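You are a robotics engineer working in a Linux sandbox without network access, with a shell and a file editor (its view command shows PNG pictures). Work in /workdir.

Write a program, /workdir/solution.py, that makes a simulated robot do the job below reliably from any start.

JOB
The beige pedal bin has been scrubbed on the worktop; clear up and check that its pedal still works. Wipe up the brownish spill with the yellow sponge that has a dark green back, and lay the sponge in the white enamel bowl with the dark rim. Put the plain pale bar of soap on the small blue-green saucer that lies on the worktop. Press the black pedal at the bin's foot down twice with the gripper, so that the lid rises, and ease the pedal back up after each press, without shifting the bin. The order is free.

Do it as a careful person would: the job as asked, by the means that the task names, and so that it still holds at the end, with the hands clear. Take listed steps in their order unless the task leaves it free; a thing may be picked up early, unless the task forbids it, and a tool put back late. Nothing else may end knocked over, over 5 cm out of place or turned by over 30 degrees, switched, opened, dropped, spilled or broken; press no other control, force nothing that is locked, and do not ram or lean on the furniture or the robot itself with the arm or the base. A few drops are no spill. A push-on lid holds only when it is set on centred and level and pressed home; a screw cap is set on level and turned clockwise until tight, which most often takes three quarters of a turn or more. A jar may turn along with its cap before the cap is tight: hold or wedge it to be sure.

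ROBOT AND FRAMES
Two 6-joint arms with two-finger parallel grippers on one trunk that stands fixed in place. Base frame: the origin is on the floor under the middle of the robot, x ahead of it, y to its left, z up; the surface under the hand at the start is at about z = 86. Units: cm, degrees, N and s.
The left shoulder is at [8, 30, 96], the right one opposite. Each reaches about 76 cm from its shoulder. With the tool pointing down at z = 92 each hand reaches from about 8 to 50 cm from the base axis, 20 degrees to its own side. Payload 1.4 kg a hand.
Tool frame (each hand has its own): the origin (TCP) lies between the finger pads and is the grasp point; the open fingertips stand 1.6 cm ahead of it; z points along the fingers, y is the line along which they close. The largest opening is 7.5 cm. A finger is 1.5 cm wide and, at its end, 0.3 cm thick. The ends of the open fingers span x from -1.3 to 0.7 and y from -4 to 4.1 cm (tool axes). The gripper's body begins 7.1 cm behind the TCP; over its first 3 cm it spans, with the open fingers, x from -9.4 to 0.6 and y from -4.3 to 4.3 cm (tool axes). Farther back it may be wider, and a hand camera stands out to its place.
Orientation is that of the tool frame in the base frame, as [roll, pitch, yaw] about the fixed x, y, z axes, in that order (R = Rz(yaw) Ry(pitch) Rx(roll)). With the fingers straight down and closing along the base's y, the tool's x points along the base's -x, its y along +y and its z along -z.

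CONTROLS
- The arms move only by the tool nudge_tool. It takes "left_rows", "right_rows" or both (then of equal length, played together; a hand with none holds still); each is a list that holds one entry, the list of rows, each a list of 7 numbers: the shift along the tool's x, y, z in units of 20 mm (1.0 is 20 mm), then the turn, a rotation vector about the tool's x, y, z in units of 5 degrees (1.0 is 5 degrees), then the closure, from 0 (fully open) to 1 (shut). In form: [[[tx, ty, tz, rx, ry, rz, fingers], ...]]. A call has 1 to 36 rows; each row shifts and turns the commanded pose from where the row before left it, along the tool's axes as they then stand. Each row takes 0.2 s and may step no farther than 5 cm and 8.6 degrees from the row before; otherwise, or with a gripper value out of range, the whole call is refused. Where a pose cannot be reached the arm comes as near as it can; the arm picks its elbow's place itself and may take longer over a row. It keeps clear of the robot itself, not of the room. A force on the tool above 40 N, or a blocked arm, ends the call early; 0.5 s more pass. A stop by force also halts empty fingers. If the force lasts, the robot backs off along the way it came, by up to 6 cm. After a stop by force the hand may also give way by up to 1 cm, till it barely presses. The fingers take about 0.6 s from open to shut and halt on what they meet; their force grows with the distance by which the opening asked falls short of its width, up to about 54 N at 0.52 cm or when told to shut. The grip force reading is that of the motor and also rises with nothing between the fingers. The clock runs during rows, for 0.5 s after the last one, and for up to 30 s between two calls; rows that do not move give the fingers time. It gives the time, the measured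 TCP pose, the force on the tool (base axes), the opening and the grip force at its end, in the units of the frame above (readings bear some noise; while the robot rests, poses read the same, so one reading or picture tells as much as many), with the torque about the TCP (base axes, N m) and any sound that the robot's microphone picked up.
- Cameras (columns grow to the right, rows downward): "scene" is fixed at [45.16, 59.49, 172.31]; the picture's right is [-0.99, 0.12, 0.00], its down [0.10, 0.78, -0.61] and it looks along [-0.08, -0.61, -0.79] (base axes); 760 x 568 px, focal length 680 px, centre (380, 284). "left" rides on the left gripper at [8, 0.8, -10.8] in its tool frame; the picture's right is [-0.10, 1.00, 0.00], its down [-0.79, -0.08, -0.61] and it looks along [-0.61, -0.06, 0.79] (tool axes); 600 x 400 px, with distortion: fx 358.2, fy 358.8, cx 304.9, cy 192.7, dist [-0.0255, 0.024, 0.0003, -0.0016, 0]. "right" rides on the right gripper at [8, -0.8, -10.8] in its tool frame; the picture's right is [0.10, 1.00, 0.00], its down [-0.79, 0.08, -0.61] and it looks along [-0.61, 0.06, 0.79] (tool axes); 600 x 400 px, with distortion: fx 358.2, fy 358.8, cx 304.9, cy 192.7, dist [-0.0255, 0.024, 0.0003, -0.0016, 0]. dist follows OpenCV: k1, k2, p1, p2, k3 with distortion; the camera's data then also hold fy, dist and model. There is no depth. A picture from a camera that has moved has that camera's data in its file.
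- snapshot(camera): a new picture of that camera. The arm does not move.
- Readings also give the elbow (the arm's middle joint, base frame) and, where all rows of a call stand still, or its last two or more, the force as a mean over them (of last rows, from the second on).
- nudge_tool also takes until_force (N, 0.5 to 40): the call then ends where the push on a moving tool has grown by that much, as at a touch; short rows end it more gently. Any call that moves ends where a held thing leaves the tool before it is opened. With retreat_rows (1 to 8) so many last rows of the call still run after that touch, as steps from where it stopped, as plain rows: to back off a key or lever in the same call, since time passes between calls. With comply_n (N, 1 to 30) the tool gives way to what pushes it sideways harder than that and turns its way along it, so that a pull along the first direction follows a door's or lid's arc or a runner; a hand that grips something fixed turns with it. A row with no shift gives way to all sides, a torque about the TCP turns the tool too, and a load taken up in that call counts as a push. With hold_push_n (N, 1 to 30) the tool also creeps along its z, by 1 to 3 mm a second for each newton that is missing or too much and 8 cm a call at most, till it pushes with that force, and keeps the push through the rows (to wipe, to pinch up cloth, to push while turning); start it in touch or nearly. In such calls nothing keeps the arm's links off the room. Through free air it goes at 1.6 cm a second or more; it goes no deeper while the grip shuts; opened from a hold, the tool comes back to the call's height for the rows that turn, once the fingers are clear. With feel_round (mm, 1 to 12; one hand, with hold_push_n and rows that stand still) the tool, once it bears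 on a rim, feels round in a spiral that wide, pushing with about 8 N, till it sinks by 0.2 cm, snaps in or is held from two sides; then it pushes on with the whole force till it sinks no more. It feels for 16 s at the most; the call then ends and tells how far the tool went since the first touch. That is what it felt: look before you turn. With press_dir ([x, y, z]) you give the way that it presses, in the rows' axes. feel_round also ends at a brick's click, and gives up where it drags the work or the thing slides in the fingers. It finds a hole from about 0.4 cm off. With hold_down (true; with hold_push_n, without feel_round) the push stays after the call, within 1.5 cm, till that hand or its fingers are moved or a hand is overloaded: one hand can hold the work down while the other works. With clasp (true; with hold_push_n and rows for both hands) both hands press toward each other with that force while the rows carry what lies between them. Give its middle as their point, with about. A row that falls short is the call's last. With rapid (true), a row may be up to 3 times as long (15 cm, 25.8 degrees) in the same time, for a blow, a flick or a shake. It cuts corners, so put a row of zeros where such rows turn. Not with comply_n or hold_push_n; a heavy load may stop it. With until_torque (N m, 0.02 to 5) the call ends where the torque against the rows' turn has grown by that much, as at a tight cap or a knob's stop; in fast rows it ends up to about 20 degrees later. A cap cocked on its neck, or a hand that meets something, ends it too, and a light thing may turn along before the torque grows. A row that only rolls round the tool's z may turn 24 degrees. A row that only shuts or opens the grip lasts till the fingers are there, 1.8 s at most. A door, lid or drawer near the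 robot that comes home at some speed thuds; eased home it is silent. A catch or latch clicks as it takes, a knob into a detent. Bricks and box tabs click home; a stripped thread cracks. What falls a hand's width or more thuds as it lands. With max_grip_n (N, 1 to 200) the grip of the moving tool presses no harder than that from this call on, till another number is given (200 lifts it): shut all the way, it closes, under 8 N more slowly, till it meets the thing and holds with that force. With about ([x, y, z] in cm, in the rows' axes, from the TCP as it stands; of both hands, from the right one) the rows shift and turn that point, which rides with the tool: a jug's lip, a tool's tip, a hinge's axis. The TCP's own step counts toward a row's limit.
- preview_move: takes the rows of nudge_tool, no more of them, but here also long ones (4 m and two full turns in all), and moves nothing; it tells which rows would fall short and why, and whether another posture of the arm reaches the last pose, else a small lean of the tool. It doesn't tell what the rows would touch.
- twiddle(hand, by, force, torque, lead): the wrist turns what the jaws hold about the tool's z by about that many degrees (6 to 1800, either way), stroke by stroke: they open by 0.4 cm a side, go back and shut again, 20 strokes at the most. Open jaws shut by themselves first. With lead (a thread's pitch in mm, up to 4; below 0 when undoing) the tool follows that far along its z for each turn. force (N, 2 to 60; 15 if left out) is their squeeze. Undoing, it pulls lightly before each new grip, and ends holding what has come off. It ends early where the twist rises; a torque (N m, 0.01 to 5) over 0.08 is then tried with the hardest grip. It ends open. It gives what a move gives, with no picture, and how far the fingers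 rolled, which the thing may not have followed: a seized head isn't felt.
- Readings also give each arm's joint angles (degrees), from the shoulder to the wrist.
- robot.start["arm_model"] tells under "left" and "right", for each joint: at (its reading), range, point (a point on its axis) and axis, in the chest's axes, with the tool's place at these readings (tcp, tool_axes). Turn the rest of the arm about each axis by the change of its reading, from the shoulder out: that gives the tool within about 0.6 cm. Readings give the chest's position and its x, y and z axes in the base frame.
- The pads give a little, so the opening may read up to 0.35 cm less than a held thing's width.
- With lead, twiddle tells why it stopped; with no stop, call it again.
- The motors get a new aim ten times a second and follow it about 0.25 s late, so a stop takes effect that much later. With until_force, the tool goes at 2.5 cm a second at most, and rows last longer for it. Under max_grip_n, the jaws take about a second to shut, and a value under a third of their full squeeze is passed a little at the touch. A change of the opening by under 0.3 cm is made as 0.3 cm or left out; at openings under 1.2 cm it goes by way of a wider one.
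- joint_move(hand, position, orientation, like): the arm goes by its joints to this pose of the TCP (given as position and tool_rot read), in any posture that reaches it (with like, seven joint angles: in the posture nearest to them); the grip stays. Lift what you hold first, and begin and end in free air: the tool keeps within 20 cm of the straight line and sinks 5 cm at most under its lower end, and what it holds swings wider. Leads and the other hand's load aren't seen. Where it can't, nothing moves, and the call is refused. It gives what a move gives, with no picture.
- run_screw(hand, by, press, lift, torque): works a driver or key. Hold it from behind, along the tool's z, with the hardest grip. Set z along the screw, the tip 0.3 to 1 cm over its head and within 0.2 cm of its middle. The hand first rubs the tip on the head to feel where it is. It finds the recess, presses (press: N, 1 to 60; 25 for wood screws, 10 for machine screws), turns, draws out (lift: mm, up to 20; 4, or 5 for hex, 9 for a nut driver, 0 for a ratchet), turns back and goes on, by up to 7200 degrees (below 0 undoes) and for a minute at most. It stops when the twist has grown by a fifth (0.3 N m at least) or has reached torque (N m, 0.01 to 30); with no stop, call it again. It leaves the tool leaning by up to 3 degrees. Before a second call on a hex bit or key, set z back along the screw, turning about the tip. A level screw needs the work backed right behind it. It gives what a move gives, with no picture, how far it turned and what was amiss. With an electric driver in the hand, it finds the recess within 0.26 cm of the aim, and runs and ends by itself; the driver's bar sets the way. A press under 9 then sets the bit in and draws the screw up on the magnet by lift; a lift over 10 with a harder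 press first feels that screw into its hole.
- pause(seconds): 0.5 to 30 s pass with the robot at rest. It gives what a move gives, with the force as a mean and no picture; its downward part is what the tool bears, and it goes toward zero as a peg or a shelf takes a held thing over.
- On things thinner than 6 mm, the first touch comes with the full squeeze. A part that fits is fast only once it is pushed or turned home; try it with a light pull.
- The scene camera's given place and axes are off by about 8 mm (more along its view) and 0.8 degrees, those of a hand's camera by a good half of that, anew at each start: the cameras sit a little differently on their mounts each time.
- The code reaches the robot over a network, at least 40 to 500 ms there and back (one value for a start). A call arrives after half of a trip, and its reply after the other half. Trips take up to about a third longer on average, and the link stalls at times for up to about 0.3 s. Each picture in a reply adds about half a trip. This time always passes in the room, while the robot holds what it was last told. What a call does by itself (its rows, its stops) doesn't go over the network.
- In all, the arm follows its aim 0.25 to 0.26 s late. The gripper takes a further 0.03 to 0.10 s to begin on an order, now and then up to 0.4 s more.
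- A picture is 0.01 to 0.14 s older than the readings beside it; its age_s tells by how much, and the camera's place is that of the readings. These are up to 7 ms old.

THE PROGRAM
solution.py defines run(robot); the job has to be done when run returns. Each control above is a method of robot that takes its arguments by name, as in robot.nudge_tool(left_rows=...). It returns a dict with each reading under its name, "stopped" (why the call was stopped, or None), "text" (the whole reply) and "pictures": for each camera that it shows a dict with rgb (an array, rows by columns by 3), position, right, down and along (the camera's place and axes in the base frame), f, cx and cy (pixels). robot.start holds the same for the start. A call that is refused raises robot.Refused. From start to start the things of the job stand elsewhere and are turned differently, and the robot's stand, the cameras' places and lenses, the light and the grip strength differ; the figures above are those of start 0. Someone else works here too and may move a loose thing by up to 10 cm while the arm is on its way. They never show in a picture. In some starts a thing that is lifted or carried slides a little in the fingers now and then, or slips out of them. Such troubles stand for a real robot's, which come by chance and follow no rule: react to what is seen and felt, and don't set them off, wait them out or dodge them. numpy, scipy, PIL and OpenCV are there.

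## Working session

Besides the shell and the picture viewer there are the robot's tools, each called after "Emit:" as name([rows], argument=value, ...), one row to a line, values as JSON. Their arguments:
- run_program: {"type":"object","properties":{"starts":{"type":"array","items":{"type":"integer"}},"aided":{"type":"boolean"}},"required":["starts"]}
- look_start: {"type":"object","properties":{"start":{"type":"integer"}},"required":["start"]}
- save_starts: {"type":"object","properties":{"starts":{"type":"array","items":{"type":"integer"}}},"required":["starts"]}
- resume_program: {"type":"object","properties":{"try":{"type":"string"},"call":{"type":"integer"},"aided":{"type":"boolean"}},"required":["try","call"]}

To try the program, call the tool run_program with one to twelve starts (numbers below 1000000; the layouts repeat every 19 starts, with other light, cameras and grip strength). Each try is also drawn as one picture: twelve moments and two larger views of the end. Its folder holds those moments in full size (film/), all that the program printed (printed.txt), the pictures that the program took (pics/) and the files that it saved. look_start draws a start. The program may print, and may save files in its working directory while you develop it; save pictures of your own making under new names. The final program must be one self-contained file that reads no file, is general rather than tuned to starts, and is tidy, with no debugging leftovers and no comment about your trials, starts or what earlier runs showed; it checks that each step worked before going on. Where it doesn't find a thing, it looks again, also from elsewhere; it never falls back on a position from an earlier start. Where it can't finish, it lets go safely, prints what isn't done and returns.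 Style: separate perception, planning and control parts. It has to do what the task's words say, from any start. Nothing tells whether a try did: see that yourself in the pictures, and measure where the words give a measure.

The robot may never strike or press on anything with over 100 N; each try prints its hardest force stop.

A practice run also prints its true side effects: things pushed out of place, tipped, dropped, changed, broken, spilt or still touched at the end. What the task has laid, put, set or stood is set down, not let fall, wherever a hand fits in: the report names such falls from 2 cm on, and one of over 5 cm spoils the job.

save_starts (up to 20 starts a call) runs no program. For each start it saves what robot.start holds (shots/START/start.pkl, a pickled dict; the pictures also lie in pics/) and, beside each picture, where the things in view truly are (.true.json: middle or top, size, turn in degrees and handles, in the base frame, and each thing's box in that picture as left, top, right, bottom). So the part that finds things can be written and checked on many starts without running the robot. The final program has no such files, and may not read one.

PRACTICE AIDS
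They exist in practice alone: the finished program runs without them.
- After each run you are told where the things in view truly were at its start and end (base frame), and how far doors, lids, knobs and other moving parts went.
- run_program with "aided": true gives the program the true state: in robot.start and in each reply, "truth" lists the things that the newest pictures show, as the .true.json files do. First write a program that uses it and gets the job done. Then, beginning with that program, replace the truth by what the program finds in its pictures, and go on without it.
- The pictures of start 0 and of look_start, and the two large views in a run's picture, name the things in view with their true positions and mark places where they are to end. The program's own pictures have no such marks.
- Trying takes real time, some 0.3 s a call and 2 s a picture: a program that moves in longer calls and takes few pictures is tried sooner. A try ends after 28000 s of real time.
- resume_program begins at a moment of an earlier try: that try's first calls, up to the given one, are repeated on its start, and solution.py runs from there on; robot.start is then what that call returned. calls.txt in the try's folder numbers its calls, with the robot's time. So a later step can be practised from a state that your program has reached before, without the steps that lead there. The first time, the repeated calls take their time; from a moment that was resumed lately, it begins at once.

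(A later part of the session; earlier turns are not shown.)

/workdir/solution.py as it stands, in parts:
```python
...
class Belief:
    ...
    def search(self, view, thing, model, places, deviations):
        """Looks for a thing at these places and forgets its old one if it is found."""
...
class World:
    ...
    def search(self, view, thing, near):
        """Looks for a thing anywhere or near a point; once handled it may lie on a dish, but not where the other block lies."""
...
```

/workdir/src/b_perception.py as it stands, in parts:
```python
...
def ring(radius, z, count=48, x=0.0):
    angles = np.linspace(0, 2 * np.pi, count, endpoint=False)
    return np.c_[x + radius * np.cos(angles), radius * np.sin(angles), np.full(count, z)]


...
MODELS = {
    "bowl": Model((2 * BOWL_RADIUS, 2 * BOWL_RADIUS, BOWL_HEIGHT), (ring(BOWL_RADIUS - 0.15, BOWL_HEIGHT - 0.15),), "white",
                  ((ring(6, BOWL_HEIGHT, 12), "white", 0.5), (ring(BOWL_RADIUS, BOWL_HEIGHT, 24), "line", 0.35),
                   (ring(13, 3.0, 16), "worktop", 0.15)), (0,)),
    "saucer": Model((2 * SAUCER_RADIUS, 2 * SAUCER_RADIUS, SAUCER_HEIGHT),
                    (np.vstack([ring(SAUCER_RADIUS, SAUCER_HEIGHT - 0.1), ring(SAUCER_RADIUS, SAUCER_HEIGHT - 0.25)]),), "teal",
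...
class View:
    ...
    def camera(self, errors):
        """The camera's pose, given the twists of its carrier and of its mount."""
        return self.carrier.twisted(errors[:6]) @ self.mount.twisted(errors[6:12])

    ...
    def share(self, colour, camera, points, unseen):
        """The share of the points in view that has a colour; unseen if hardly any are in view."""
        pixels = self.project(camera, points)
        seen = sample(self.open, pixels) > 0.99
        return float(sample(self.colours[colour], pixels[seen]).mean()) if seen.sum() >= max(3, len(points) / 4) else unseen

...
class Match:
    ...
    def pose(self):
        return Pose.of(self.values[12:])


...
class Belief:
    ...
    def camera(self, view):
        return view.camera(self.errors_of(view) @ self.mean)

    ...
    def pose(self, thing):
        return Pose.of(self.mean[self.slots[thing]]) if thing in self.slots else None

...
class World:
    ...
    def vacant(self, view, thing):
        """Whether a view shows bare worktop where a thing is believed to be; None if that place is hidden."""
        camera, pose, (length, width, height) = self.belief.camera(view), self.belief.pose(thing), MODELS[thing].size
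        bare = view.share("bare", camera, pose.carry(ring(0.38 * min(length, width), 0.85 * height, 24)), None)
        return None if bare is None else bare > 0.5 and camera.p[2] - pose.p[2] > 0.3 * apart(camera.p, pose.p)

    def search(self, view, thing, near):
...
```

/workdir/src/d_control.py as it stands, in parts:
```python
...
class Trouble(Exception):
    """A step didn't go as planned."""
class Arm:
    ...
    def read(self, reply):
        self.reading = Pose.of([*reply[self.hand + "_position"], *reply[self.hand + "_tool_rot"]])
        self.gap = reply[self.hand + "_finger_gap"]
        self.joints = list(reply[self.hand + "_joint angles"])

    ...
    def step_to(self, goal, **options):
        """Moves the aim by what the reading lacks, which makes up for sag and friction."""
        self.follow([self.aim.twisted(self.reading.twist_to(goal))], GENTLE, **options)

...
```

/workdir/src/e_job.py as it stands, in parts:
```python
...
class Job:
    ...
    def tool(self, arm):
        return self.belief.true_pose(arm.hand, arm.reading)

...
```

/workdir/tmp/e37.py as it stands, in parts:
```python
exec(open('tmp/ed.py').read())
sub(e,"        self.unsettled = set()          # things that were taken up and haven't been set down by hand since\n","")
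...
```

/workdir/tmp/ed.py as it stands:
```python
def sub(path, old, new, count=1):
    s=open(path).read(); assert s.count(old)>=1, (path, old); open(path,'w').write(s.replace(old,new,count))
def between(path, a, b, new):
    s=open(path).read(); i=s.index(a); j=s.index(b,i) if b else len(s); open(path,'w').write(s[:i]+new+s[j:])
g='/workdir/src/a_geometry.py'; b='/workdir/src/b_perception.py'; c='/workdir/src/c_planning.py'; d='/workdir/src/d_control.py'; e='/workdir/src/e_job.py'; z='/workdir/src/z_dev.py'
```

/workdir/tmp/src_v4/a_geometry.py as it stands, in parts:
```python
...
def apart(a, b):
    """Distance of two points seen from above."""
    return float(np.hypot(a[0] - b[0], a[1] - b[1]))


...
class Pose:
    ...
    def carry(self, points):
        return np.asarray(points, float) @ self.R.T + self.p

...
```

```bash
cd /workdir && cat src/e_job.py
```

```text
# =============================================================================
# The job
# =============================================================================

SURVEY_SWINGS = (-45, -15, 20)          # toward the arm's own side
ATTEMPTS = 6
MOST_SLIDE = 1.4                        # a thing that has slid farther in the fingers is gripped anew


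class Job:
    def __init__(self, robot):
        self.robot = robot
        self.arms = {hand: Arm(robot, hand) for hand in SIDE}
        self.world = World()
        self.belief = self.world.belief
        self.planner = Planner(self.world)
        self.sought = set(MODELS)       # things that pictures are searched for
        self.presses = 0

    # ---- Looking

    def look(self, camera):
        """Takes a picture; returns its view and the things that it shows."""
        picture = self.robot.snapshot(camera=camera)["pictures"][camera]
        view = self.world.open_view(camera, picture, self.arms)
        arm, seen = self.arms.get(camera), set()
        if arm and arm.load:
            shown, arm.in_tool = self.world.locate_load(view, arm.load, arm.in_tool)
            seen = {arm.load} if shown else set()
        lying = self.sought - {arm.load for arm in self.arms.values()}
        return view, seen | self.world.recognise(view, [thing for thing in MODELS if thing in lying])

    def look_toward(self, point, hand):
        """Takes a picture of a place from high up."""
        arm = self.use(hand)
        self.travel(arm, survey_pose(hand, azimuth(point - arm_base(hand)), apart(point, arm_base(hand))))
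        return self.look(hand)

    def glances(self, point, hand):
        """Pictures of a place from one side after another, each taken only when it is asked for."""
        yield self.look_toward(point, hand)
        yield self.look("scene")
        yield self.look_toward(point, other_hand(hand))

    def survey(self, shift=0):
        """Looks over the whole worktop with all three cameras; returns the top views."""
        for arm in self.arms.values():
            self.park(arm)
        views = [self.look("scene")[0]]
        for hand, swing in product(SIDE, SURVEY_SWINGS):
            self.travel(self.use(hand), survey_pose(hand, (swing + shift) * SIDE[hand]))
            views.append(self.look(hand)[0])
        tops = [self.world.top_view(view) for view in views]
        self.world.map_worktop(tops)
        return tops

    def find(self, *things):
        """Makes sure that things are known, by looking again if need be."""
        for look in (lambda: self.look("scene"), self.survey, lambda: self.survey(-12)):
            if self.world.lost & set(things):
                look()
        missing = self.world.lost & set(things)
        if missing:
            raise Trouble(f"found no {' and no '.join(sorted(missing))}")

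    # ---- Moving

    def tool(self, arm):
        return self.belief.true_pose(arm.hand, arm.reading)

    def space(self, arm):
        load = load_balls(arm.load, arm.in_tool) if arm.load else None
        return self.planner.space(arm.hand, gap=arm.gap, load=load, ignored=[arm.load])

    def follow(self, arm, poses, speed, **options):
        arm.follow([self.belief.reading_for(arm.hand, pose) for pose in poses], speed, **options)

    def travel(self, arm, goal):
        route = self.space(arm).route(self.tool(arm), goal)
        if route is None:
            raise Trouble(f"the {arm.hand} hand has no free way")
        self.follow(arm, route[1:], CARRYING if arm.load else FAST)

    def step_to(self, arm, goal, **options):
        arm.step_to(self.belief.reading_for(arm.hand, goal), **options)

    def rise(self, arm, height, speed=GENTLE):
        """Goes up and back the way a hand comes down."""
        tool, space = self.tool(arm), self.space(arm)
        self.follow(arm, [space.over(tool, part * height) for part in (0.5, 1.0)], speed)

    def park(self, arm):
        if np.linalg.norm(self.tool(arm).p - park_pose(arm.hand).p) > 4:
            self.travel(arm, park_pose(arm.hand))

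    def use(self, hand):
        """The arm of that name, with the other one out of its way."""
        self.park(self.arms[other_hand(hand)])
        return self.arms[hand]

    # ---- Handling

    def line_up(self, arm, grasp):
        """Brings the open fingers just over a thing; returns False if it has moved too far for this grasp."""
        thing = grasp.hold.thing
        self.travel(arm, self.space(arm).over(grasp.tool_at(self.belief.pose(thing)), LOOK_RISE))
        sighted = False
        for looks in range(5):
            before = self.belief.pose(thing)
            sighted |= thing in self.look(arm.hand)[1]
            if looks and not sighted:
                self.planner.shunned.add(grasp.hold)
                self.world.lost.add(thing)
            if thing in self.world.lost:
                raise Trouble(f"the {thing} isn't where it was")
            pose = self.belief.pose(thing)
            if apart(before.p, pose.p) > 2.5 or abs(wrap(before.yaw - pose.yaw, 180)) > 15:
                self.rise(arm, 2.0)
                return False
            goal = backed(grasp.tool_at(pose), AIM_RISE)
            miss = self.tool(arm).twist_to(goal)
            if np.linalg.norm(miss[:3]) < 1.2 and abs(miss[:3] @ goal.R[:, 1]) < 0.35 and abs(miss[5]) < 3:
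                break
            if miss[2] < -2:
                self.step_to(arm, backed(goal, 1.2))
            self.step_to(arm, goal)
        return True

    def pick(self, arm, grasp):
        """Takes up the thing over which the fingers are lined up."""
        thing = grasp.hold.thing
        pose = self.belief.pose(thing)
        goal = grasp.tool_at(pose)
        self.step_to(arm, backed(goal, 1.5))
        self.step_to(arm, goal)
        if self.tool(arm).p[2] > goal.p[2] + 0.7:
            raise Trouble(f"the fingers didn't get down beside the {thing}")
        arm.grip(1.0, GRIP_FORCE[thing])
        if not HELD_GAP[thing][0] < arm.gap < HELD_GAP[thing][1]:
            raise Trouble(f"the fingers shut to {arm.gap} cm and don't hold the {thing}")
        upright = Grasp(grasp.hold, grasp.bearing).tool_at(pose)
        miss = upright.inverse.carry(self.tool(arm).p) * [1, 0, 1]
        gripped = grasp.hold.in_thing.inverse.shifted(-miss)
        arm.load, arm.in_tool, arm.taken_from = thing, gripped, upright @ gripped
        self.world.handled.add(thing)
        self.world.lost.add(thing)
        self.rise(arm, AIM_RISE + SLIDE_ROOM)
        if thing not in self.look(arm.hand)[1] and not any(hold.thing == thing for hold in self.planner.shunned):
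            self.planner.shunned.add(grasp.hold)
            raise Trouble(f"the {thing} isn't seen to sit well in the fingers")
        if np.linalg.norm(arm.in_tool.p - gripped.p) > MOST_SLIDE:
            raise Trouble(f"the {thing} slid in the fingers")

    def bring(self, arm, resting, rim=0.0):
        """Carries the load to above the pose at which it is to rest, and looks how it is held now."""
        above, _ = approach(arm.load, arm.in_tool, resting, rim)
        self.travel(arm, self.space(arm).over(above, SLIDE_ROOM))
        self.look(arm.hand)

    def lower(self, arm, resting, rim=0.0):
        """Comes down with the load till it rests."""
        above, down = approach(arm.load, arm.in_tool, resting, rim)
        self.follow(arm, [above], GENTLE)
        self.step_to(arm, down.twisted(down.twist_to(above) * 1.2 / (above.p[2] - down.p[2])))
        if not arm.sink(4.5, clear=self.tool(arm).p[2] - down.p[2] - 0.4) and self.tool(arm).p[2] > down.p[2]:
            raise Trouble(f"the {arm.load} didn't come to rest")

    def let_go(self, arm):
        """Opens the fingers and backs off; what they held is expected right there."""
        thing, down = arm.load, self.tool(arm)
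        if thing:
            pose = down @ arm.in_tool
            self.belief.reset(thing, [1.2, 1.2, 0.4, 4.0, 4.0, 10.0], Pose.flat(pose.p, pose.yaw, max(pose.p[2], TOP)).values)
            self.world.lost.discard(thing)
        arm.load = None
        arm.grip(0.0)
        self.rise(arm, LOOK_RISE)
        for _ in range(3):
            view, _ = self.look(arm.hand)
            if thing != "sponge" or not self.world.sponge_hangs_on(view, arm.in_tool):
                break
            self.follow(arm, [down], GENTLE)
            arm.sink(1.5)
            self.rise(arm, LOOK_RISE, FAST)

    def set_down(self, arm, resting):
        self.bring(arm, resting)
        self.lower(arm, resting)
        self.let_go(arm)

    def take(self, thing, transfer):
        """Takes a thing in the hold that a transfer plan asks for, setting it down on the way if need be."""
        for _ in range(ATTEMPTS):
            plan = transfer()
            if not plan:
                self.world.lost.add(thing)
                raise Trouble(f"no hand can take the {thing} for this")
            grasp, stopover = plan
            arm = self.use(grasp.hold.hand)
            if self.line_up(arm, grasp):
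                self.pick(arm, grasp)
                if stopover is None:
                    return arm, grasp.hold
                self.set_down(arm, stopover)
        raise Trouble(f"got no good hold of the {thing}")

    def lay(self, thing, target):
        """Lays a thing on the saucer or in the bowl; returns the hand that did it."""
        arm, hold = self.take(thing, lambda: self.planner.for_laying(thing, target))
        rim = MODELS[target].size[2]
        self.look("scene")
        for _ in range(3):
            before = self.belief.pose(target)
            plan = self.planner.placing(hold, target) or self.planner.placing(hold, target, ease=0.5)
            if not plan:
                raise Trouble(f"the {target} is out of reach")
            self.bring(arm, plan[1], rim)
            self.look("scene")
            if target in self.world.lost:
                raise Trouble(f"the {target} isn't where it was")
            shift = (self.belief.pose(target).p - before.p) * [1, 1, 0]
            if np.linalg.norm(shift) < 1.0:
                break
        self.lower(arm, plan[1].shifted(shift), rim)
        self.let_go(arm)
        return arm.hand

    def recover(self):
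        """Puts back what is still held and brings the hands up, after a step went wrong."""
        for arm in self.arms.values():
            arm.realign()
            with suppress(Trouble):
                if arm.load:
                    self.set_down(arm, arm.taken_from)
            with suppress(Trouble):
                if arm.load:
                    arm.sink(14.0, clear=self.tool(arm).carry(arm.in_tool.p)[2] - TOP - 0.4)
            with suppress(Trouble):
                if arm.closure or self.tool(arm).p[2] < TOP + LOOK_RISE:
                    self.let_go(arm)

    # ---- The steps

    def soap_on_saucer(self):
        soap, saucer = self.belief.pose("soap"), self.belief.pose("saucer")
        return apart(soap.p, saucer.p) < 2.8 and soap.R[2, 2] > 0.97

    def put_soap_on_saucer(self):
        self.find("soap", "saucer")
        if not self.soap_on_saucer():
            glances = self.glances(self.belief.pose("saucer").p, self.lay("soap", "saucer"))
            if not any("soap" in seen and ("saucer" in seen or self.world.saucer_shows(view)) for view, seen in glances):
                self.world.lost.add("soap")
                raise Trouble("the soap isn't seen on the saucer")
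        if not self.soap_on_saucer():
            raise Trouble("the soap lies off the saucer's middle")
        self.sought.remove("soap")

    def wipe(self, spill):
        """Draws the sponge over a spill and leaves it beside the place; returns the hand that did it."""
        arm, hold = self.take("sponge", lambda: self.planner.for_wiping(spill))
        plan = self.planner.strokes(hold, spill) or self.planner.strokes(hold, spill, ease=0.5)
        if not plan:
            raise Trouble("the spill is out of reach")
        self.bring(arm, plan[1][0])
        self.lower(arm, plan[1][0])
        first, *others = (pose @ arm.in_tool.inverse for pose in plan[1])
        depth = self.belief.reading_for(arm.hand, first).p[2] - arm.aim.p[2] + 0.1
        for corner in (*others, first):
            self.follow(arm, [corner.shifted(-depth * UP)], GENTLE, leeway=8.0)
        arm.follow([arm.reading.shifted(0.3 * UP)], GENTLE, leeway=8.0)
        self.let_go(arm)
        return arm.hand

    def is_wiped(self, spill, hand):
        for view, _ in self.glances(spill.mean(axis=0), hand):
            stained, shown = self.world.leftovers(view, spill)
            if stained or shown > 0.7:
                break
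        return not stained

    def wipe_spill(self):
        if not self.world.spills:
            self.world.find_spills(self.survey(-12))
        if not self.world.spills:
            raise Trouble("found no spill")
        for spill in list(self.world.spills):
            self.find("sponge")
            if not self.is_wiped(spill, self.wipe(spill)):
                raise Trouble("some of the spill is left")
            self.world.spills.pop(0)

    def sponge_in_bowl(self, hand):
        glances = self.glances(self.belief.pose("bowl").p, hand)
        return any("bowl" in seen and self.world.sponge_in_bowl(view) for view, seen in glances)

    def put_sponge_in_bowl(self):
        self.find("bowl")
        bowl = self.belief.pose("bowl").p
        maybe_there = "sponge" in self.world.lost or apart(self.belief.pose("sponge").p, bowl) < BOWL_RADIUS
        if not (maybe_there and self.sponge_in_bowl(nearer_hand(bowl))):
            self.find("sponge")
            if not self.sponge_in_bowl(self.lay("sponge", "bowl")):
                self.world.lost.add("sponge")
                raise Trouble("the sponge isn't seen in the bowl")
        self.sought.remove("sponge")

    def press_once(self, arm, press):
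        """Presses the pedal to its stop, watches the lid rise and eases the pedal up."""
        pedal = self.belief.pose("pedal")
        for height in (2.4, 1.4, 0.6):
            self.step_to(arm, press.tool_at(pedal, PEDAL_TOP + height))
        if not arm.sink(2.1, step=0.3, firmness=0.3):
            raise Trouble("the finger missed the pedal")
        shut, _ = self.look("scene")
        treadle = Treadle(arm, press.tips, lambda height, step: self.belief.reading_for(arm.hand, press.tool_at(pedal, height, step)))
        down = treadle.press()
        raised, _ = self.look("scene")
        treadle.ease_up()
        self.follow(arm, [press.tool_at(pedal, HIGH_STEP + 2, HIGH_STEP), press.tool_at(pedal, PEDAL_TOP + PRESS_RISE)], GENTLE)
        if not down:
            raise Trouble("the pedal didn't go all the way down")
        if self.world.lid_moved(shut, raised) is False:
            raise Trouble("the lid didn't rise")
        self.presses += 1

    def press_pedal(self):
        self.find("pedal")
        press = self.planner.pedal_press()
        if press is None:
            raise Trouble("no hand reaches the pedal")
        arm = self.use(press.hand)
        self.travel(arm, press.tool_at(self.belief.pose("pedal"), PEDAL_TOP + PRESS_RISE))
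        while self.presses < 2:
            self.look(arm.hand)
            self.press_once(arm, press)
        self.park(arm)

    def attempt(self, step):
        """Repeats a step till it works; returns what last went wrong if it never does."""
        for _ in range(ATTEMPTS):
            try:
                step()
                return None
            except Trouble as trouble:
                failure = trouble
                self.recover()
        return failure

    def get_ready(self):
        for arm in self.arms.values():
            if self.tool(arm).p[2] < TOP + LOOK_RISE:
                self.follow(arm, [self.space(arm).unfolded(self.tool(arm))], CARRYING)
                self.rise(arm, TOP + 11.5 - self.tool(arm).p[2], CARRYING)
        self.world.find_spills(self.survey())

    def stand_clear(self):
        for arm in self.arms.values():
            self.park(arm)

    def run(self):
        steps = (("the look over the worktop", self.get_ready), ("putting the soap on the saucer", self.put_soap_on_saucer),
                 ("wiping up the spill", self.wipe_spill), ("laying the sponge in the bowl", self.put_sponge_in_bowl),
                 ("pressing the pedal twice", self.press_pedal), ("taking the hands away", self.stand_clear))
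        for name, step in steps:
            failure = self.attempt(step)
            if failure:
                print(f"Not done: {name} ({failure}).")


def run(robot):
    Job(robot).run()
```

```bash
cd /workdir && export OMP_NUM_THREADS=1 && python3 tmp/t_ov.py 036_start128:79 036_start128:86 036_start128:93 036_start128:104 2>&1 | tail; cat tmp/t_ov.py | head -50
```

```text
__name__='x'; exec(open('/workdir/tmp/t_open.py').read())
ims=[]
def draw(v,W,im,col):
    cam=W.belief.camera(v)
    for t,p in W.belief.things.items():
        for part in MODELS[t].parts:
            if ((p.carry(part)-cam.p)@cam.R[:,2]).min()>1: cv2.polylines(im,[outline(v,cam,p.carry(part)).clip(-3000,3000).astype(np.int32)],True,col,1)
for a in sys.argv[1:]:
    run,n=a.split(':'); n=int(n); keep=[]
    def hook(i,v,W,arms,T):
        if i==n:
            im=(v.rgb[...,::-1]*255*(0.6+0.4*v.open[...,None])).astype(np.uint8).copy(); draw(v,W,im,(255,0,0)); keep.extend([v,im])
    W,_,_=openloop('runs/'+run,n+1,hook); v,im=keep; draw(v,W,im,(0,0,255))
    m=np.dstack([v.colours[c]*255 for c in ('white','black','worktop')]).astype(np.uint8)
    ims.append(np.hstack([cv2.resize(x if v.name=='scene' else x[::-1,::-1],(600,400)) for x in (im,m)]))
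cv2.imwrite('tmp/v.png',np.vstack(ims))
```

View /workdir/tmp/v.png

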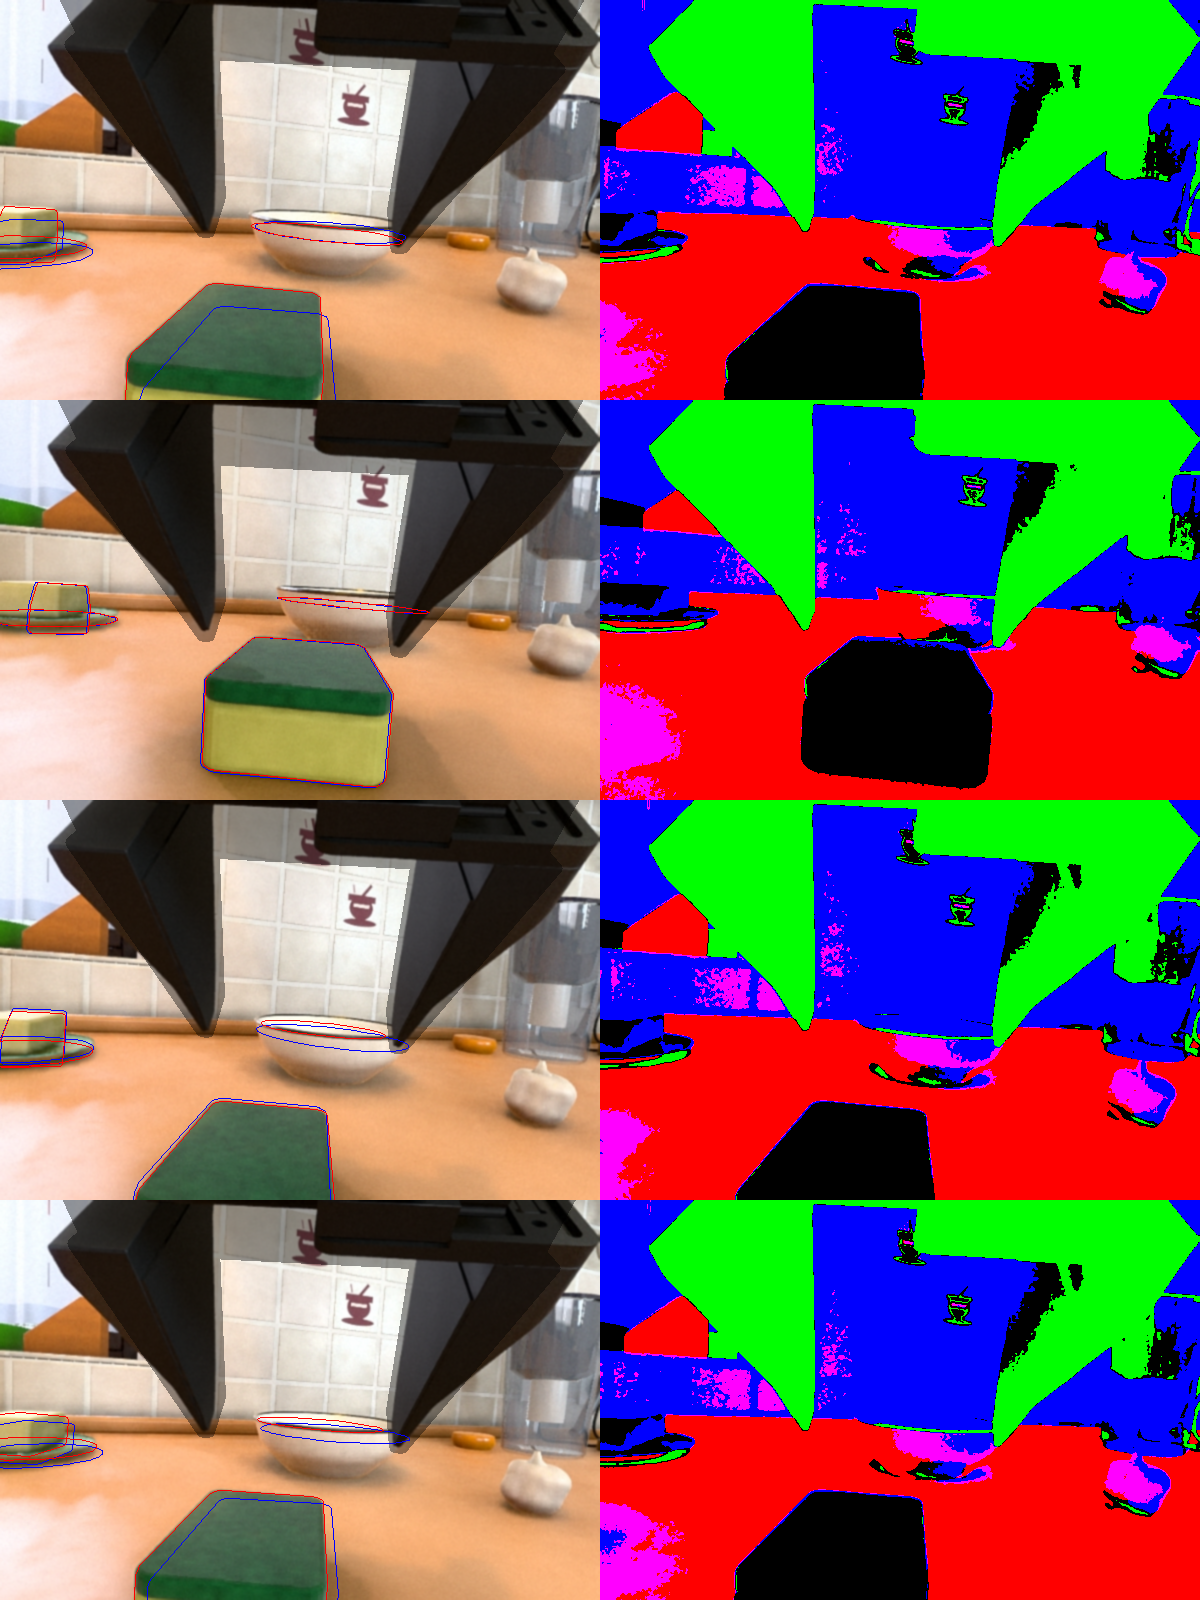

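```bash
cd /workdir && export OMP_NUM_THREADS=1 && cp -r src tmp/src_v5 && cat tmp/t_open.py | head -80; python3 - <<'EOF'
exec(open('tmp/ed.py').read())
sub(b, '''None if that place is hidden."""
        camera, pose, (length, width, height) = self.belief.camera(view), self.belief.pose(thing), MODELS[thing].size
        bare = view.share("bare", camera, pose.carry(ring(0.38 * min(length, width), 0.85 * height, 24)), None)
        return None if bare is None else bare > 0.5 and camera.p[2] - pose.p[2] > 0.3 * apart(camera.p, pose.p)
''', '''None if that place is hidden or seen edge-on."""
        camera, pose, (length, width, height) = self.belief.camera(view), self.belief.pose(thing), MODELS[thing].size
        bare = view.share("bare", camera, pose.carry(ring(0.38 * min(length, width), 0.85 * height, 24)), None)
        above, away = camera.p[2] - pose.p[2], apart(camera.p, pose.p)
        if bare is None or above - height < 0.15 * away:
            return None
        return bare > 0.5 and above > 0.3 * away
''')
sub(e, '''        self.step_to(arm, goal)
        if self.tool(arm).p[2] > goal.p[2] + 0.7:
            raise Trouble(f"the fingers didn't get down beside the {thing}")
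''', '''        for _ in range(2):
            self.step_to(arm, goal)
            if self.tool(arm).p[2] < goal.p[2] + 0.7:
                break
        else:
            raise Trouble(f"the fingers didn't get down beside the {thing}")
''')
EOF
diff -r src tmp/src_v5; cat src/z_dev.py
```

```text
# open-loop perception on a recorded run: every snapshot is fed to a fresh World
exec(open('/workdir/tmp/ld.py').read())
import glob,types
NAMES={'pedal':'pedal','bowl':'corn basin','saucer':'saucer','sponge':'sponge','soap':'olive soap bar'}
def openloop(d,upto=10**9,hook=None):
    rec=pickle.load(open(d+'/rec.pkl','rb')); rb=types.SimpleNamespace(start=rec[0][2]); arms={h:Arm(rb,h) for h in SIDE}; W=World(); B=W.belief
    near=[];vac=[];sl=[];T={}; sought=set(MODELS); rel0={}
    for i,(n,k,r) in enumerate(rec[:upto]):
        for t in r.get('truth',[]): T[t['name']]=t
        if n=='nudge_tool':
            h='left' if 'left_rows' in k else 'right'; a=arms[h]; clo=k[h+'_rows'][0][-1][6]; tool=B.true_pose(h,a.reading); a.read(r)
            if clo>0.9 and not a.closure:
                th=min(('soap','sponge'),key=lambda t:np.linalg.norm(B.pose(t).p-tool.p)); p=B.pose(th); tool=B.true_pose(h,a.reading)
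                a.load=th; it=tool.inverse@Pose.flat(p.p,azimuth(tool.R[:,1])-90,86); a.in_tool=Pose(it.p*[1,0,1],it.R); W.handled.add(th)
                if NAMES[th] in T: rel0=(a.reading.inverse.carry(T[NAMES[th]]['centre']),a.in_tool)
            if a.load and (clo<0.1 or 'left the tool' in r['text']):
                p=tool@a.in_tool; B.reset(a.load,[1.2,1.2,.4,4,4,10],Pose.flat(p.p,p.yaw,max(p.p[2],TOP)).values)
                if clo>0.1: W.lost.add(a.load)
                a.load=None
            a.closure=clo
        if n=='snapshot':
            cam=k['camera']; v=W.open_view(cam,r['pictures'][cam],arms); a=arms.get(cam)
            if hook: hook(i,v,W,arms,T)
            if a and a.load:
                ok,it=W.locate_load(v,a.load,rel0[1] if rel0 else a.in_tool); a.in_tool=it
                if rel0: sl.append("#%d %s%s %.1f(%.1f)"%(i,a.load[:2],"" if ok else "?",np.linalg.norm(it.p-rel0[1].p),-(a.reading.R@(a.reading.inverse.carry(T[NAMES[a.load]]['centre'])-rel0[0]))[2]))
            lost=set(W.lost); seen=W.recognise(v,[t for t in MODELS if t not in [a.load for a in arms.values()]])
            vac+=[f'#{i}{cam[0]} {t}' for t in W.lost-lost]
            if a and not a.load:
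                for t in ('soap','sponge'):
                    if NAMES[t] in T and T[NAMES[t]]['centre'][2]<88 and np.linalg.norm(a.reading.p-T[NAMES[t]]['centre'])<10: near.append((i,t in seen))
            for t in seen:
                if NAMES[t] in T and i>12 and apart(B.pose(t).p,T[NAMES[t]]['centre'])>2.6: vac.append(f'#{i}{cam[0]} OFF {t} %.1f'%apart(B.pose(t).p,T[NAMES[t]]['centre']))
    return W,arms,f"{d[5:]} near {sum(s for _,s in near)}/{len(near)} missed {[i for i,s in near if not s]} lost {vac[:8]} slides {sl}"
if __name__=='__main__':
    for d in sorted(glob.glob(sys.argv[1]))[int(sys.argv[2])::2]: print(openloop(d)[2],flush=True)
diff -r src/b_perception.py tmp/src_v5/b_perception.py
592c592
<         """Whether a view shows bare worktop where a thing is believed to be; None if that place is hidden or seen edge-on."""
---
>         """Whether a view shows bare worktop where a thing is believed to be; None if that place is hidden."""
595,598c595
<         above, away = camera.p[2] - pose.p[2], apart(camera.p, pose.p)
<         if bare is None or above - height < 0.15 * away:
<             return None
<         return bare > 0.5 and above > 0.3 * away
---
>         return None if bare is None else bare > 0.5 and camera.p[2] - pose.p[2] > 0.3 * apart(camera.p, pose.p)
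diff -r src/e_job.py tmp/src_v5/e_job.py
135,139c135,136
<         for _ in range(2):
<             self.step_to(arm, goal)
<             if self.tool(arm).p[2] < goal.p[2] + 0.7:
<                 break
<         else:
---
>         self.step_to(arm, goal)
>         if self.tool(arm).p[2] > goal.p[2] + 0.7:


# ---- development only
import pickle, functools, traceback, time as _time
_NAMES={'pedal':'pedal','bowl':'corn basin','saucer':'saucer','sponge':'sponge','soap':'olive soap bar'}
_LOG=[]; _REC=[]; _JOB=[None]; _T=[0.0]; _N=[0]
def _log(*a): _LOG.append('%5.1f '%_T[0]+' '.join(map(str,a)))
def _r(x,n=1): return np.round(np.asarray(x,float),n).tolist()
class _Robot:
    def __init__(s,r): s._r=r; s.start=r.start; s.Refused=r.Refused; _REC.append(('start',{},r.start))
    def __getattr__(s,name):
        def call(**k):
            rep=getattr(s._r,name)(**k); _N[0]+=1; _T[0]=rep.get('time',_T[0]); _REC.append((name,k,rep))
            if name=='joint_move': _log(f'  #{_N[0]} joint_move',k['hand'],_r(k['position'],2),rep[k['hand']+'_position'],rep['text'][-80:].replace('\n',' '))
            if name=='nudge_tool':
                h='left' if 'left_rows' in k else 'right'; a=_JOB[0].arms[h]; p=Pose.of([*rep[h+'_position'],*rep[h+'_tool_rot']])
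                extra=[l for l in rep['text'].split('\n') if l and not l.startswith(('left','right','chest','time'))]
                q=a.aim
                for row in k[h+'_rows'][0]: q=q@Pose(np.array(row[:3])*2,turn(np.array(row[3:6])*5))
                _log(f'  #{_N[0]} {h[0]} n{len(k[h+"_rows"][0])}',_r(p.p,2),'lag',_r(q.twist_to(p)[:3],2),_r(q.twist_to(p)[3:]),'f',rep[h+'_ft_force'],'gap',rep[h+'_finger_gap'],rep[h+'_gripper_force'],extra or '')
            return rep
        return call
def _truth_errors(job):
    T={t['name']:t for t in _REC[-1][2].get('truth',[])}; o=''
    for n,k in _NAMES.items():
        if k in T and job.belief.pose(n): o+=f' {n}{_r((job.belief.pose(n).p-T[k]["centre"])[:2])}'
    return o
def _short(x):
    if isinstance(x,Pose): return f'{_r(x.p)}b{azimuth(x.R[:,1])-90:.0f}t{np.degrees(np.arccos(np.clip(-x.R[2,2],-1,1))):.0f}'
    if isinstance(x,Arm): return x.hand
    if isinstance(x,(Grasp,Hold,str,int,float,bool,set)) or x is None: return str(x)
    if isinstance(x,(tuple,list)): return '('+' '.join(_short(y) for y in x[:6])+')'
    return '.'
def _wrap(cls,name):
    f=getattr(cls,name)
    @functools.wraps(f)
    def g(s,*a,**k):
        if name=='look':
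            r=f(s,*a,**k); _log(f'#{_N[0]} look',a[0],sorted(r[1]),' '.join(f'{n}{_r(s.belief.pose(n).values[[0,1,2,5]])}' for n in sorted(r[1])),'| err' if 'truth' in _REC[-1][2] else '',_truth_errors(s)); return r
        _log(name,*map(_short,a))
        try: r=f(s,*a,**k)
        except Trouble as t:
            if not getattr(t,'logged',0): _log('TROUBLE',t); t.logged=1
            raise
        if r is not None: _log(name,'->',_short(r))
        return r
    setattr(cls,name,g)
for _n,_f in list(vars(Job).items()):
    if callable(_f) and _n not in ('__init__','tool','space','use','park','run','follow','attempt','soap_on_saucer','glances','take'): _wrap(Job,_n)
for _n in ('leftovers','sponge_in_bowl','sponge_hangs_on','lid_moved','find_spills','locate_load','vacant'):
    def _w(f,n):
        def g(s,*a):
            r=f(s,*a)
            if n=='find_spills': _log(n,[(_r(q.mean(0)[:2]),len(q)*CELL**2) for q in s.spills])
            elif n=='locate_load': _log(n,'slide',_r(np.linalg.norm(r[1].p-a[2].p)),r[0])
            elif n=='vacant': r and _log('VACANT',a[1])
            else: _log(n,'=>',r)
            return r
        return g
    setattr(World,_n,_w(getattr(World,_n),_n))
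def run(robot):
    job=_JOB[0]=Job(_Robot(robot)); t0=_time.process_time()
    try: (globals().get('experiment') or Job.run)(job)
    except Exception: print(traceback.format_exc()[-900:]); _log(traceback.format_exc())
    open('log.txt','w').write('\n'.join(_LOG)+'\n'); pickle.dump(_REC,open('rec.pkl','wb'))
    print('cpu %.0f'%(_time.process_time()-t0),'heard',[r['heard'] for _,_,r in _REC if r.get('heard')],[l[:100] for l in _LOG if 'TROUBLE' in l][:6])
```

```bash
cd /workdir && export OMP_NUM_THREADS=1 && cat tmp/ld.py; nproc; (python3 tmp/t_open.py 'runs/036_*' 0 > tmp/o0.txt 2>&1 & python3 tmp/t_open.py 'runs/036_*' 1 > tmp/o1.txt 2>&1; wait); cut -c1-260 tmp/o0.txt tmp/o1.txt
```

```text
import pickle,numpy as np,sys
sys.path.insert(0,'/workdir')
src='\n'.join(open(f'/workdir/src/{n}.py').read() for n in ('a_geometry','b_perception','c_planning','d_control','e_job'))
exec(compile(src,'sol','exec'),globals())
np.set_printoptions(precision=2,suppress=True,linewidth=200)
1
036_start114 near 7/7 missed [] lost [] slides ['#31 so 0.0(0.1)', '#34 so 0.0(0.1)', '#57 sp 0.0(0.1)', '#59 sp 0.0(0.1)', '#85 sp 0.0(0.1)', '#88 sp 0.0(-0.0)']
036_start120 near 7/7 missed [] lost [] slides ['#31 so 0.0(0.2)', '#34 so 0.0(0.7)', '#57 sp 0.0(0.1)', '#59 sp 0.0(0.1)', '#87 sp 0.0(0.1)', '#90 sp 0.0(-0.1)']
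036_start124 near 8/8 missed [] lost [] slides ['#33 so 0.0(0.1)', '#36 so 0.0(0.4)', '#60 sp 0.0(0.2)', '#62 sp 0.0(0.2)', '#89 sp 0.0(0.2)', '#92 sp 0.0(0.2)']
036_start128 near 12/12 missed [] lost [] slides ['#31 so 0.0(0.1)', '#34 so 0.0(0.2)', '#57 sp 0.0(0.1)', '#59 sp 0.0(0.0)', '#112 sp 0.0(0.2)', '#115 sp 0.0(-1.2)']
036_start130 near 7/7 missed [] lost [] slides ['#31 so 0.0(0.1)', '#34 so 0.0(0.4)', '#58 sp 0.0(0.2)', '#60 sp 0.0(0.1)', '#87 sp 0.0(0.1)', '#90 sp 0.0(0.1)']
036_start136 near 7/7 missed [] lost [] slides ['#32 so 0.0(-0.0)', '#35 so 0.0(-0.0)', '#57 sp 0.0(0.1)', '#59 sp 0.0(0.1)', '#85 sp 0.0(0.1)', '#88 sp 0.0(0.2)']
036_start119 near 8/8 missed [] lost [] slides ['#33 so 0.0(0.1)', '#36 so 0.0(0.3)', '#60 sp 0.0(0.0)', '#62 sp 0.0(0.0)', '#88 sp 0.0(0.0)', '#91 sp? 0.0(0.1)']
036_start123 near 6/6 missed [] lost [] slides ['#31 so 0.0(0.2)', '#34 so 0.0(-0.0)', '#58 sp 0.0(0.1)', '#60 sp 0.0(0.2)', '#87 sp 0.0(0.3)', '#90 sp 0.0(0.2)']
036_start125 near 7/7 missed [] lost [] slides ['#33 so 0.0(0.1)', '#36 so 0.0(0.3)', '#58 sp 0.0(0.1)', '#60 sp 0.0(0.1)', '#87 sp 0.0(0.1)', '#90 sp 0.0(0.1)']
036_start129 near 7/7 missed [] lost [] slides ['#34 so 0.0(0.7)', '#37 so 0.0(0.8)', '#62 sp 0.0(0.2)', '#64 sp 0.0(0.2)', '#91 sp 0.0(0.1)', '#94 sp 0.0(-0.0)']
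036_start135 near 7/7 missed [] lost [] slides ['#30 so 0.0(0.1)', '#33 so 0.0(-0.1)', '#55 sp 0.0(0.2)', '#57 sp 0.0(0.1)', '#83 sp 0.0(0.2)', '#86 sp 0.0(0.1)']
036_start154 near 7/7 missed [] lost [] slides ['#30 so 0.0(0.2)', '#33 so 0.0(-0.0)', '#57 sp 0.0(0.2)', '#59 sp 0.0(0.0)', '#86 sp 0.0(0.0)', '#89 sp 0.0(0.1)']
```

```bash
cd /workdir && ./build.sh && cat build.sh && python3 - <<'EOF'
import re,ast,collections
s=open('solution.py').read(); t=ast.parse(s)
names=set()
for n in ast.walk(t):
    if isinstance(n,(ast.FunctionDef,ast.ClassDef)): names.add(n.name)
    if isinstance(n,ast.Name) and isinstance(n.ctx,ast.Store): names.add(n.id)
    if isinstance(n,ast.Attribute) and isinstance(n.ctx,ast.Store): names.add(n.attr)
    if isinstance(n,ast.arg): names.add(n.arg)
    if isinstance(n,(ast.Import,ast.ImportFrom)):
        for a in n.names: names.add(a.asname or a.name)
loads=collections.Counter()
for n in ast.walk(t):
    if isinstance(n,ast.Name) and isinstance(n.ctx,ast.Load): loads[n.id]+=1
    if isinstance(n,ast.Attribute) and isinstance(n.ctx,ast.Load): loads[n.attr]+=1
print('never read:',sorted(x for x in names if not loads[x]))
# per-function unused locals/args
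for f in ast.walk(t):
    if isinstance(f,ast.FunctionDef):
        st={n.id for n in ast.walk(f) if isinstance(n,ast.Name) and isinstance(n.ctx,ast.Store)}|{a.arg for a in f.args.args}
        ld={n.id for n in ast.walk(f) if isinstance(n,ast.Name) and isinstance(n.ctx,ast.Load)}
        u=st-ld-{'_','self'}
        if u: print(f.name,u)
print(len(s.splitlines()),'lines; longest',max(map(len,s.splitlines())))
print([l for l in s.splitlines() if re.search(r'\bopen\(|truth|pickle|print\(|trial|start \d|layout|debug',l)])
EOF
```

```text
#!/bin/bash
# build.sh [dev [experiment.py]]
cd /workdir
python3 - "$@" <<'P'
import sys,glob
parts=[open(f).read().rstrip('\n') for f in sorted(glob.glob('src/[a-e]_*.py'))]
s='\n\n\n'.join(parts)+'\n'
if sys.argv[1:]: s+=open('src/z_dev.py').read()
if sys.argv[2:]: s+='\n'+open(sys.argv[2]).read()
open('solution.py','w').write(s); compile(s,'solution.py','exec')
P
never read: ['_', '__init__', '__matmul__']
find_fingertip {'count'}
1766 lines; longest 146
['                print(f"Not done: {name} ({failure}).")']
```

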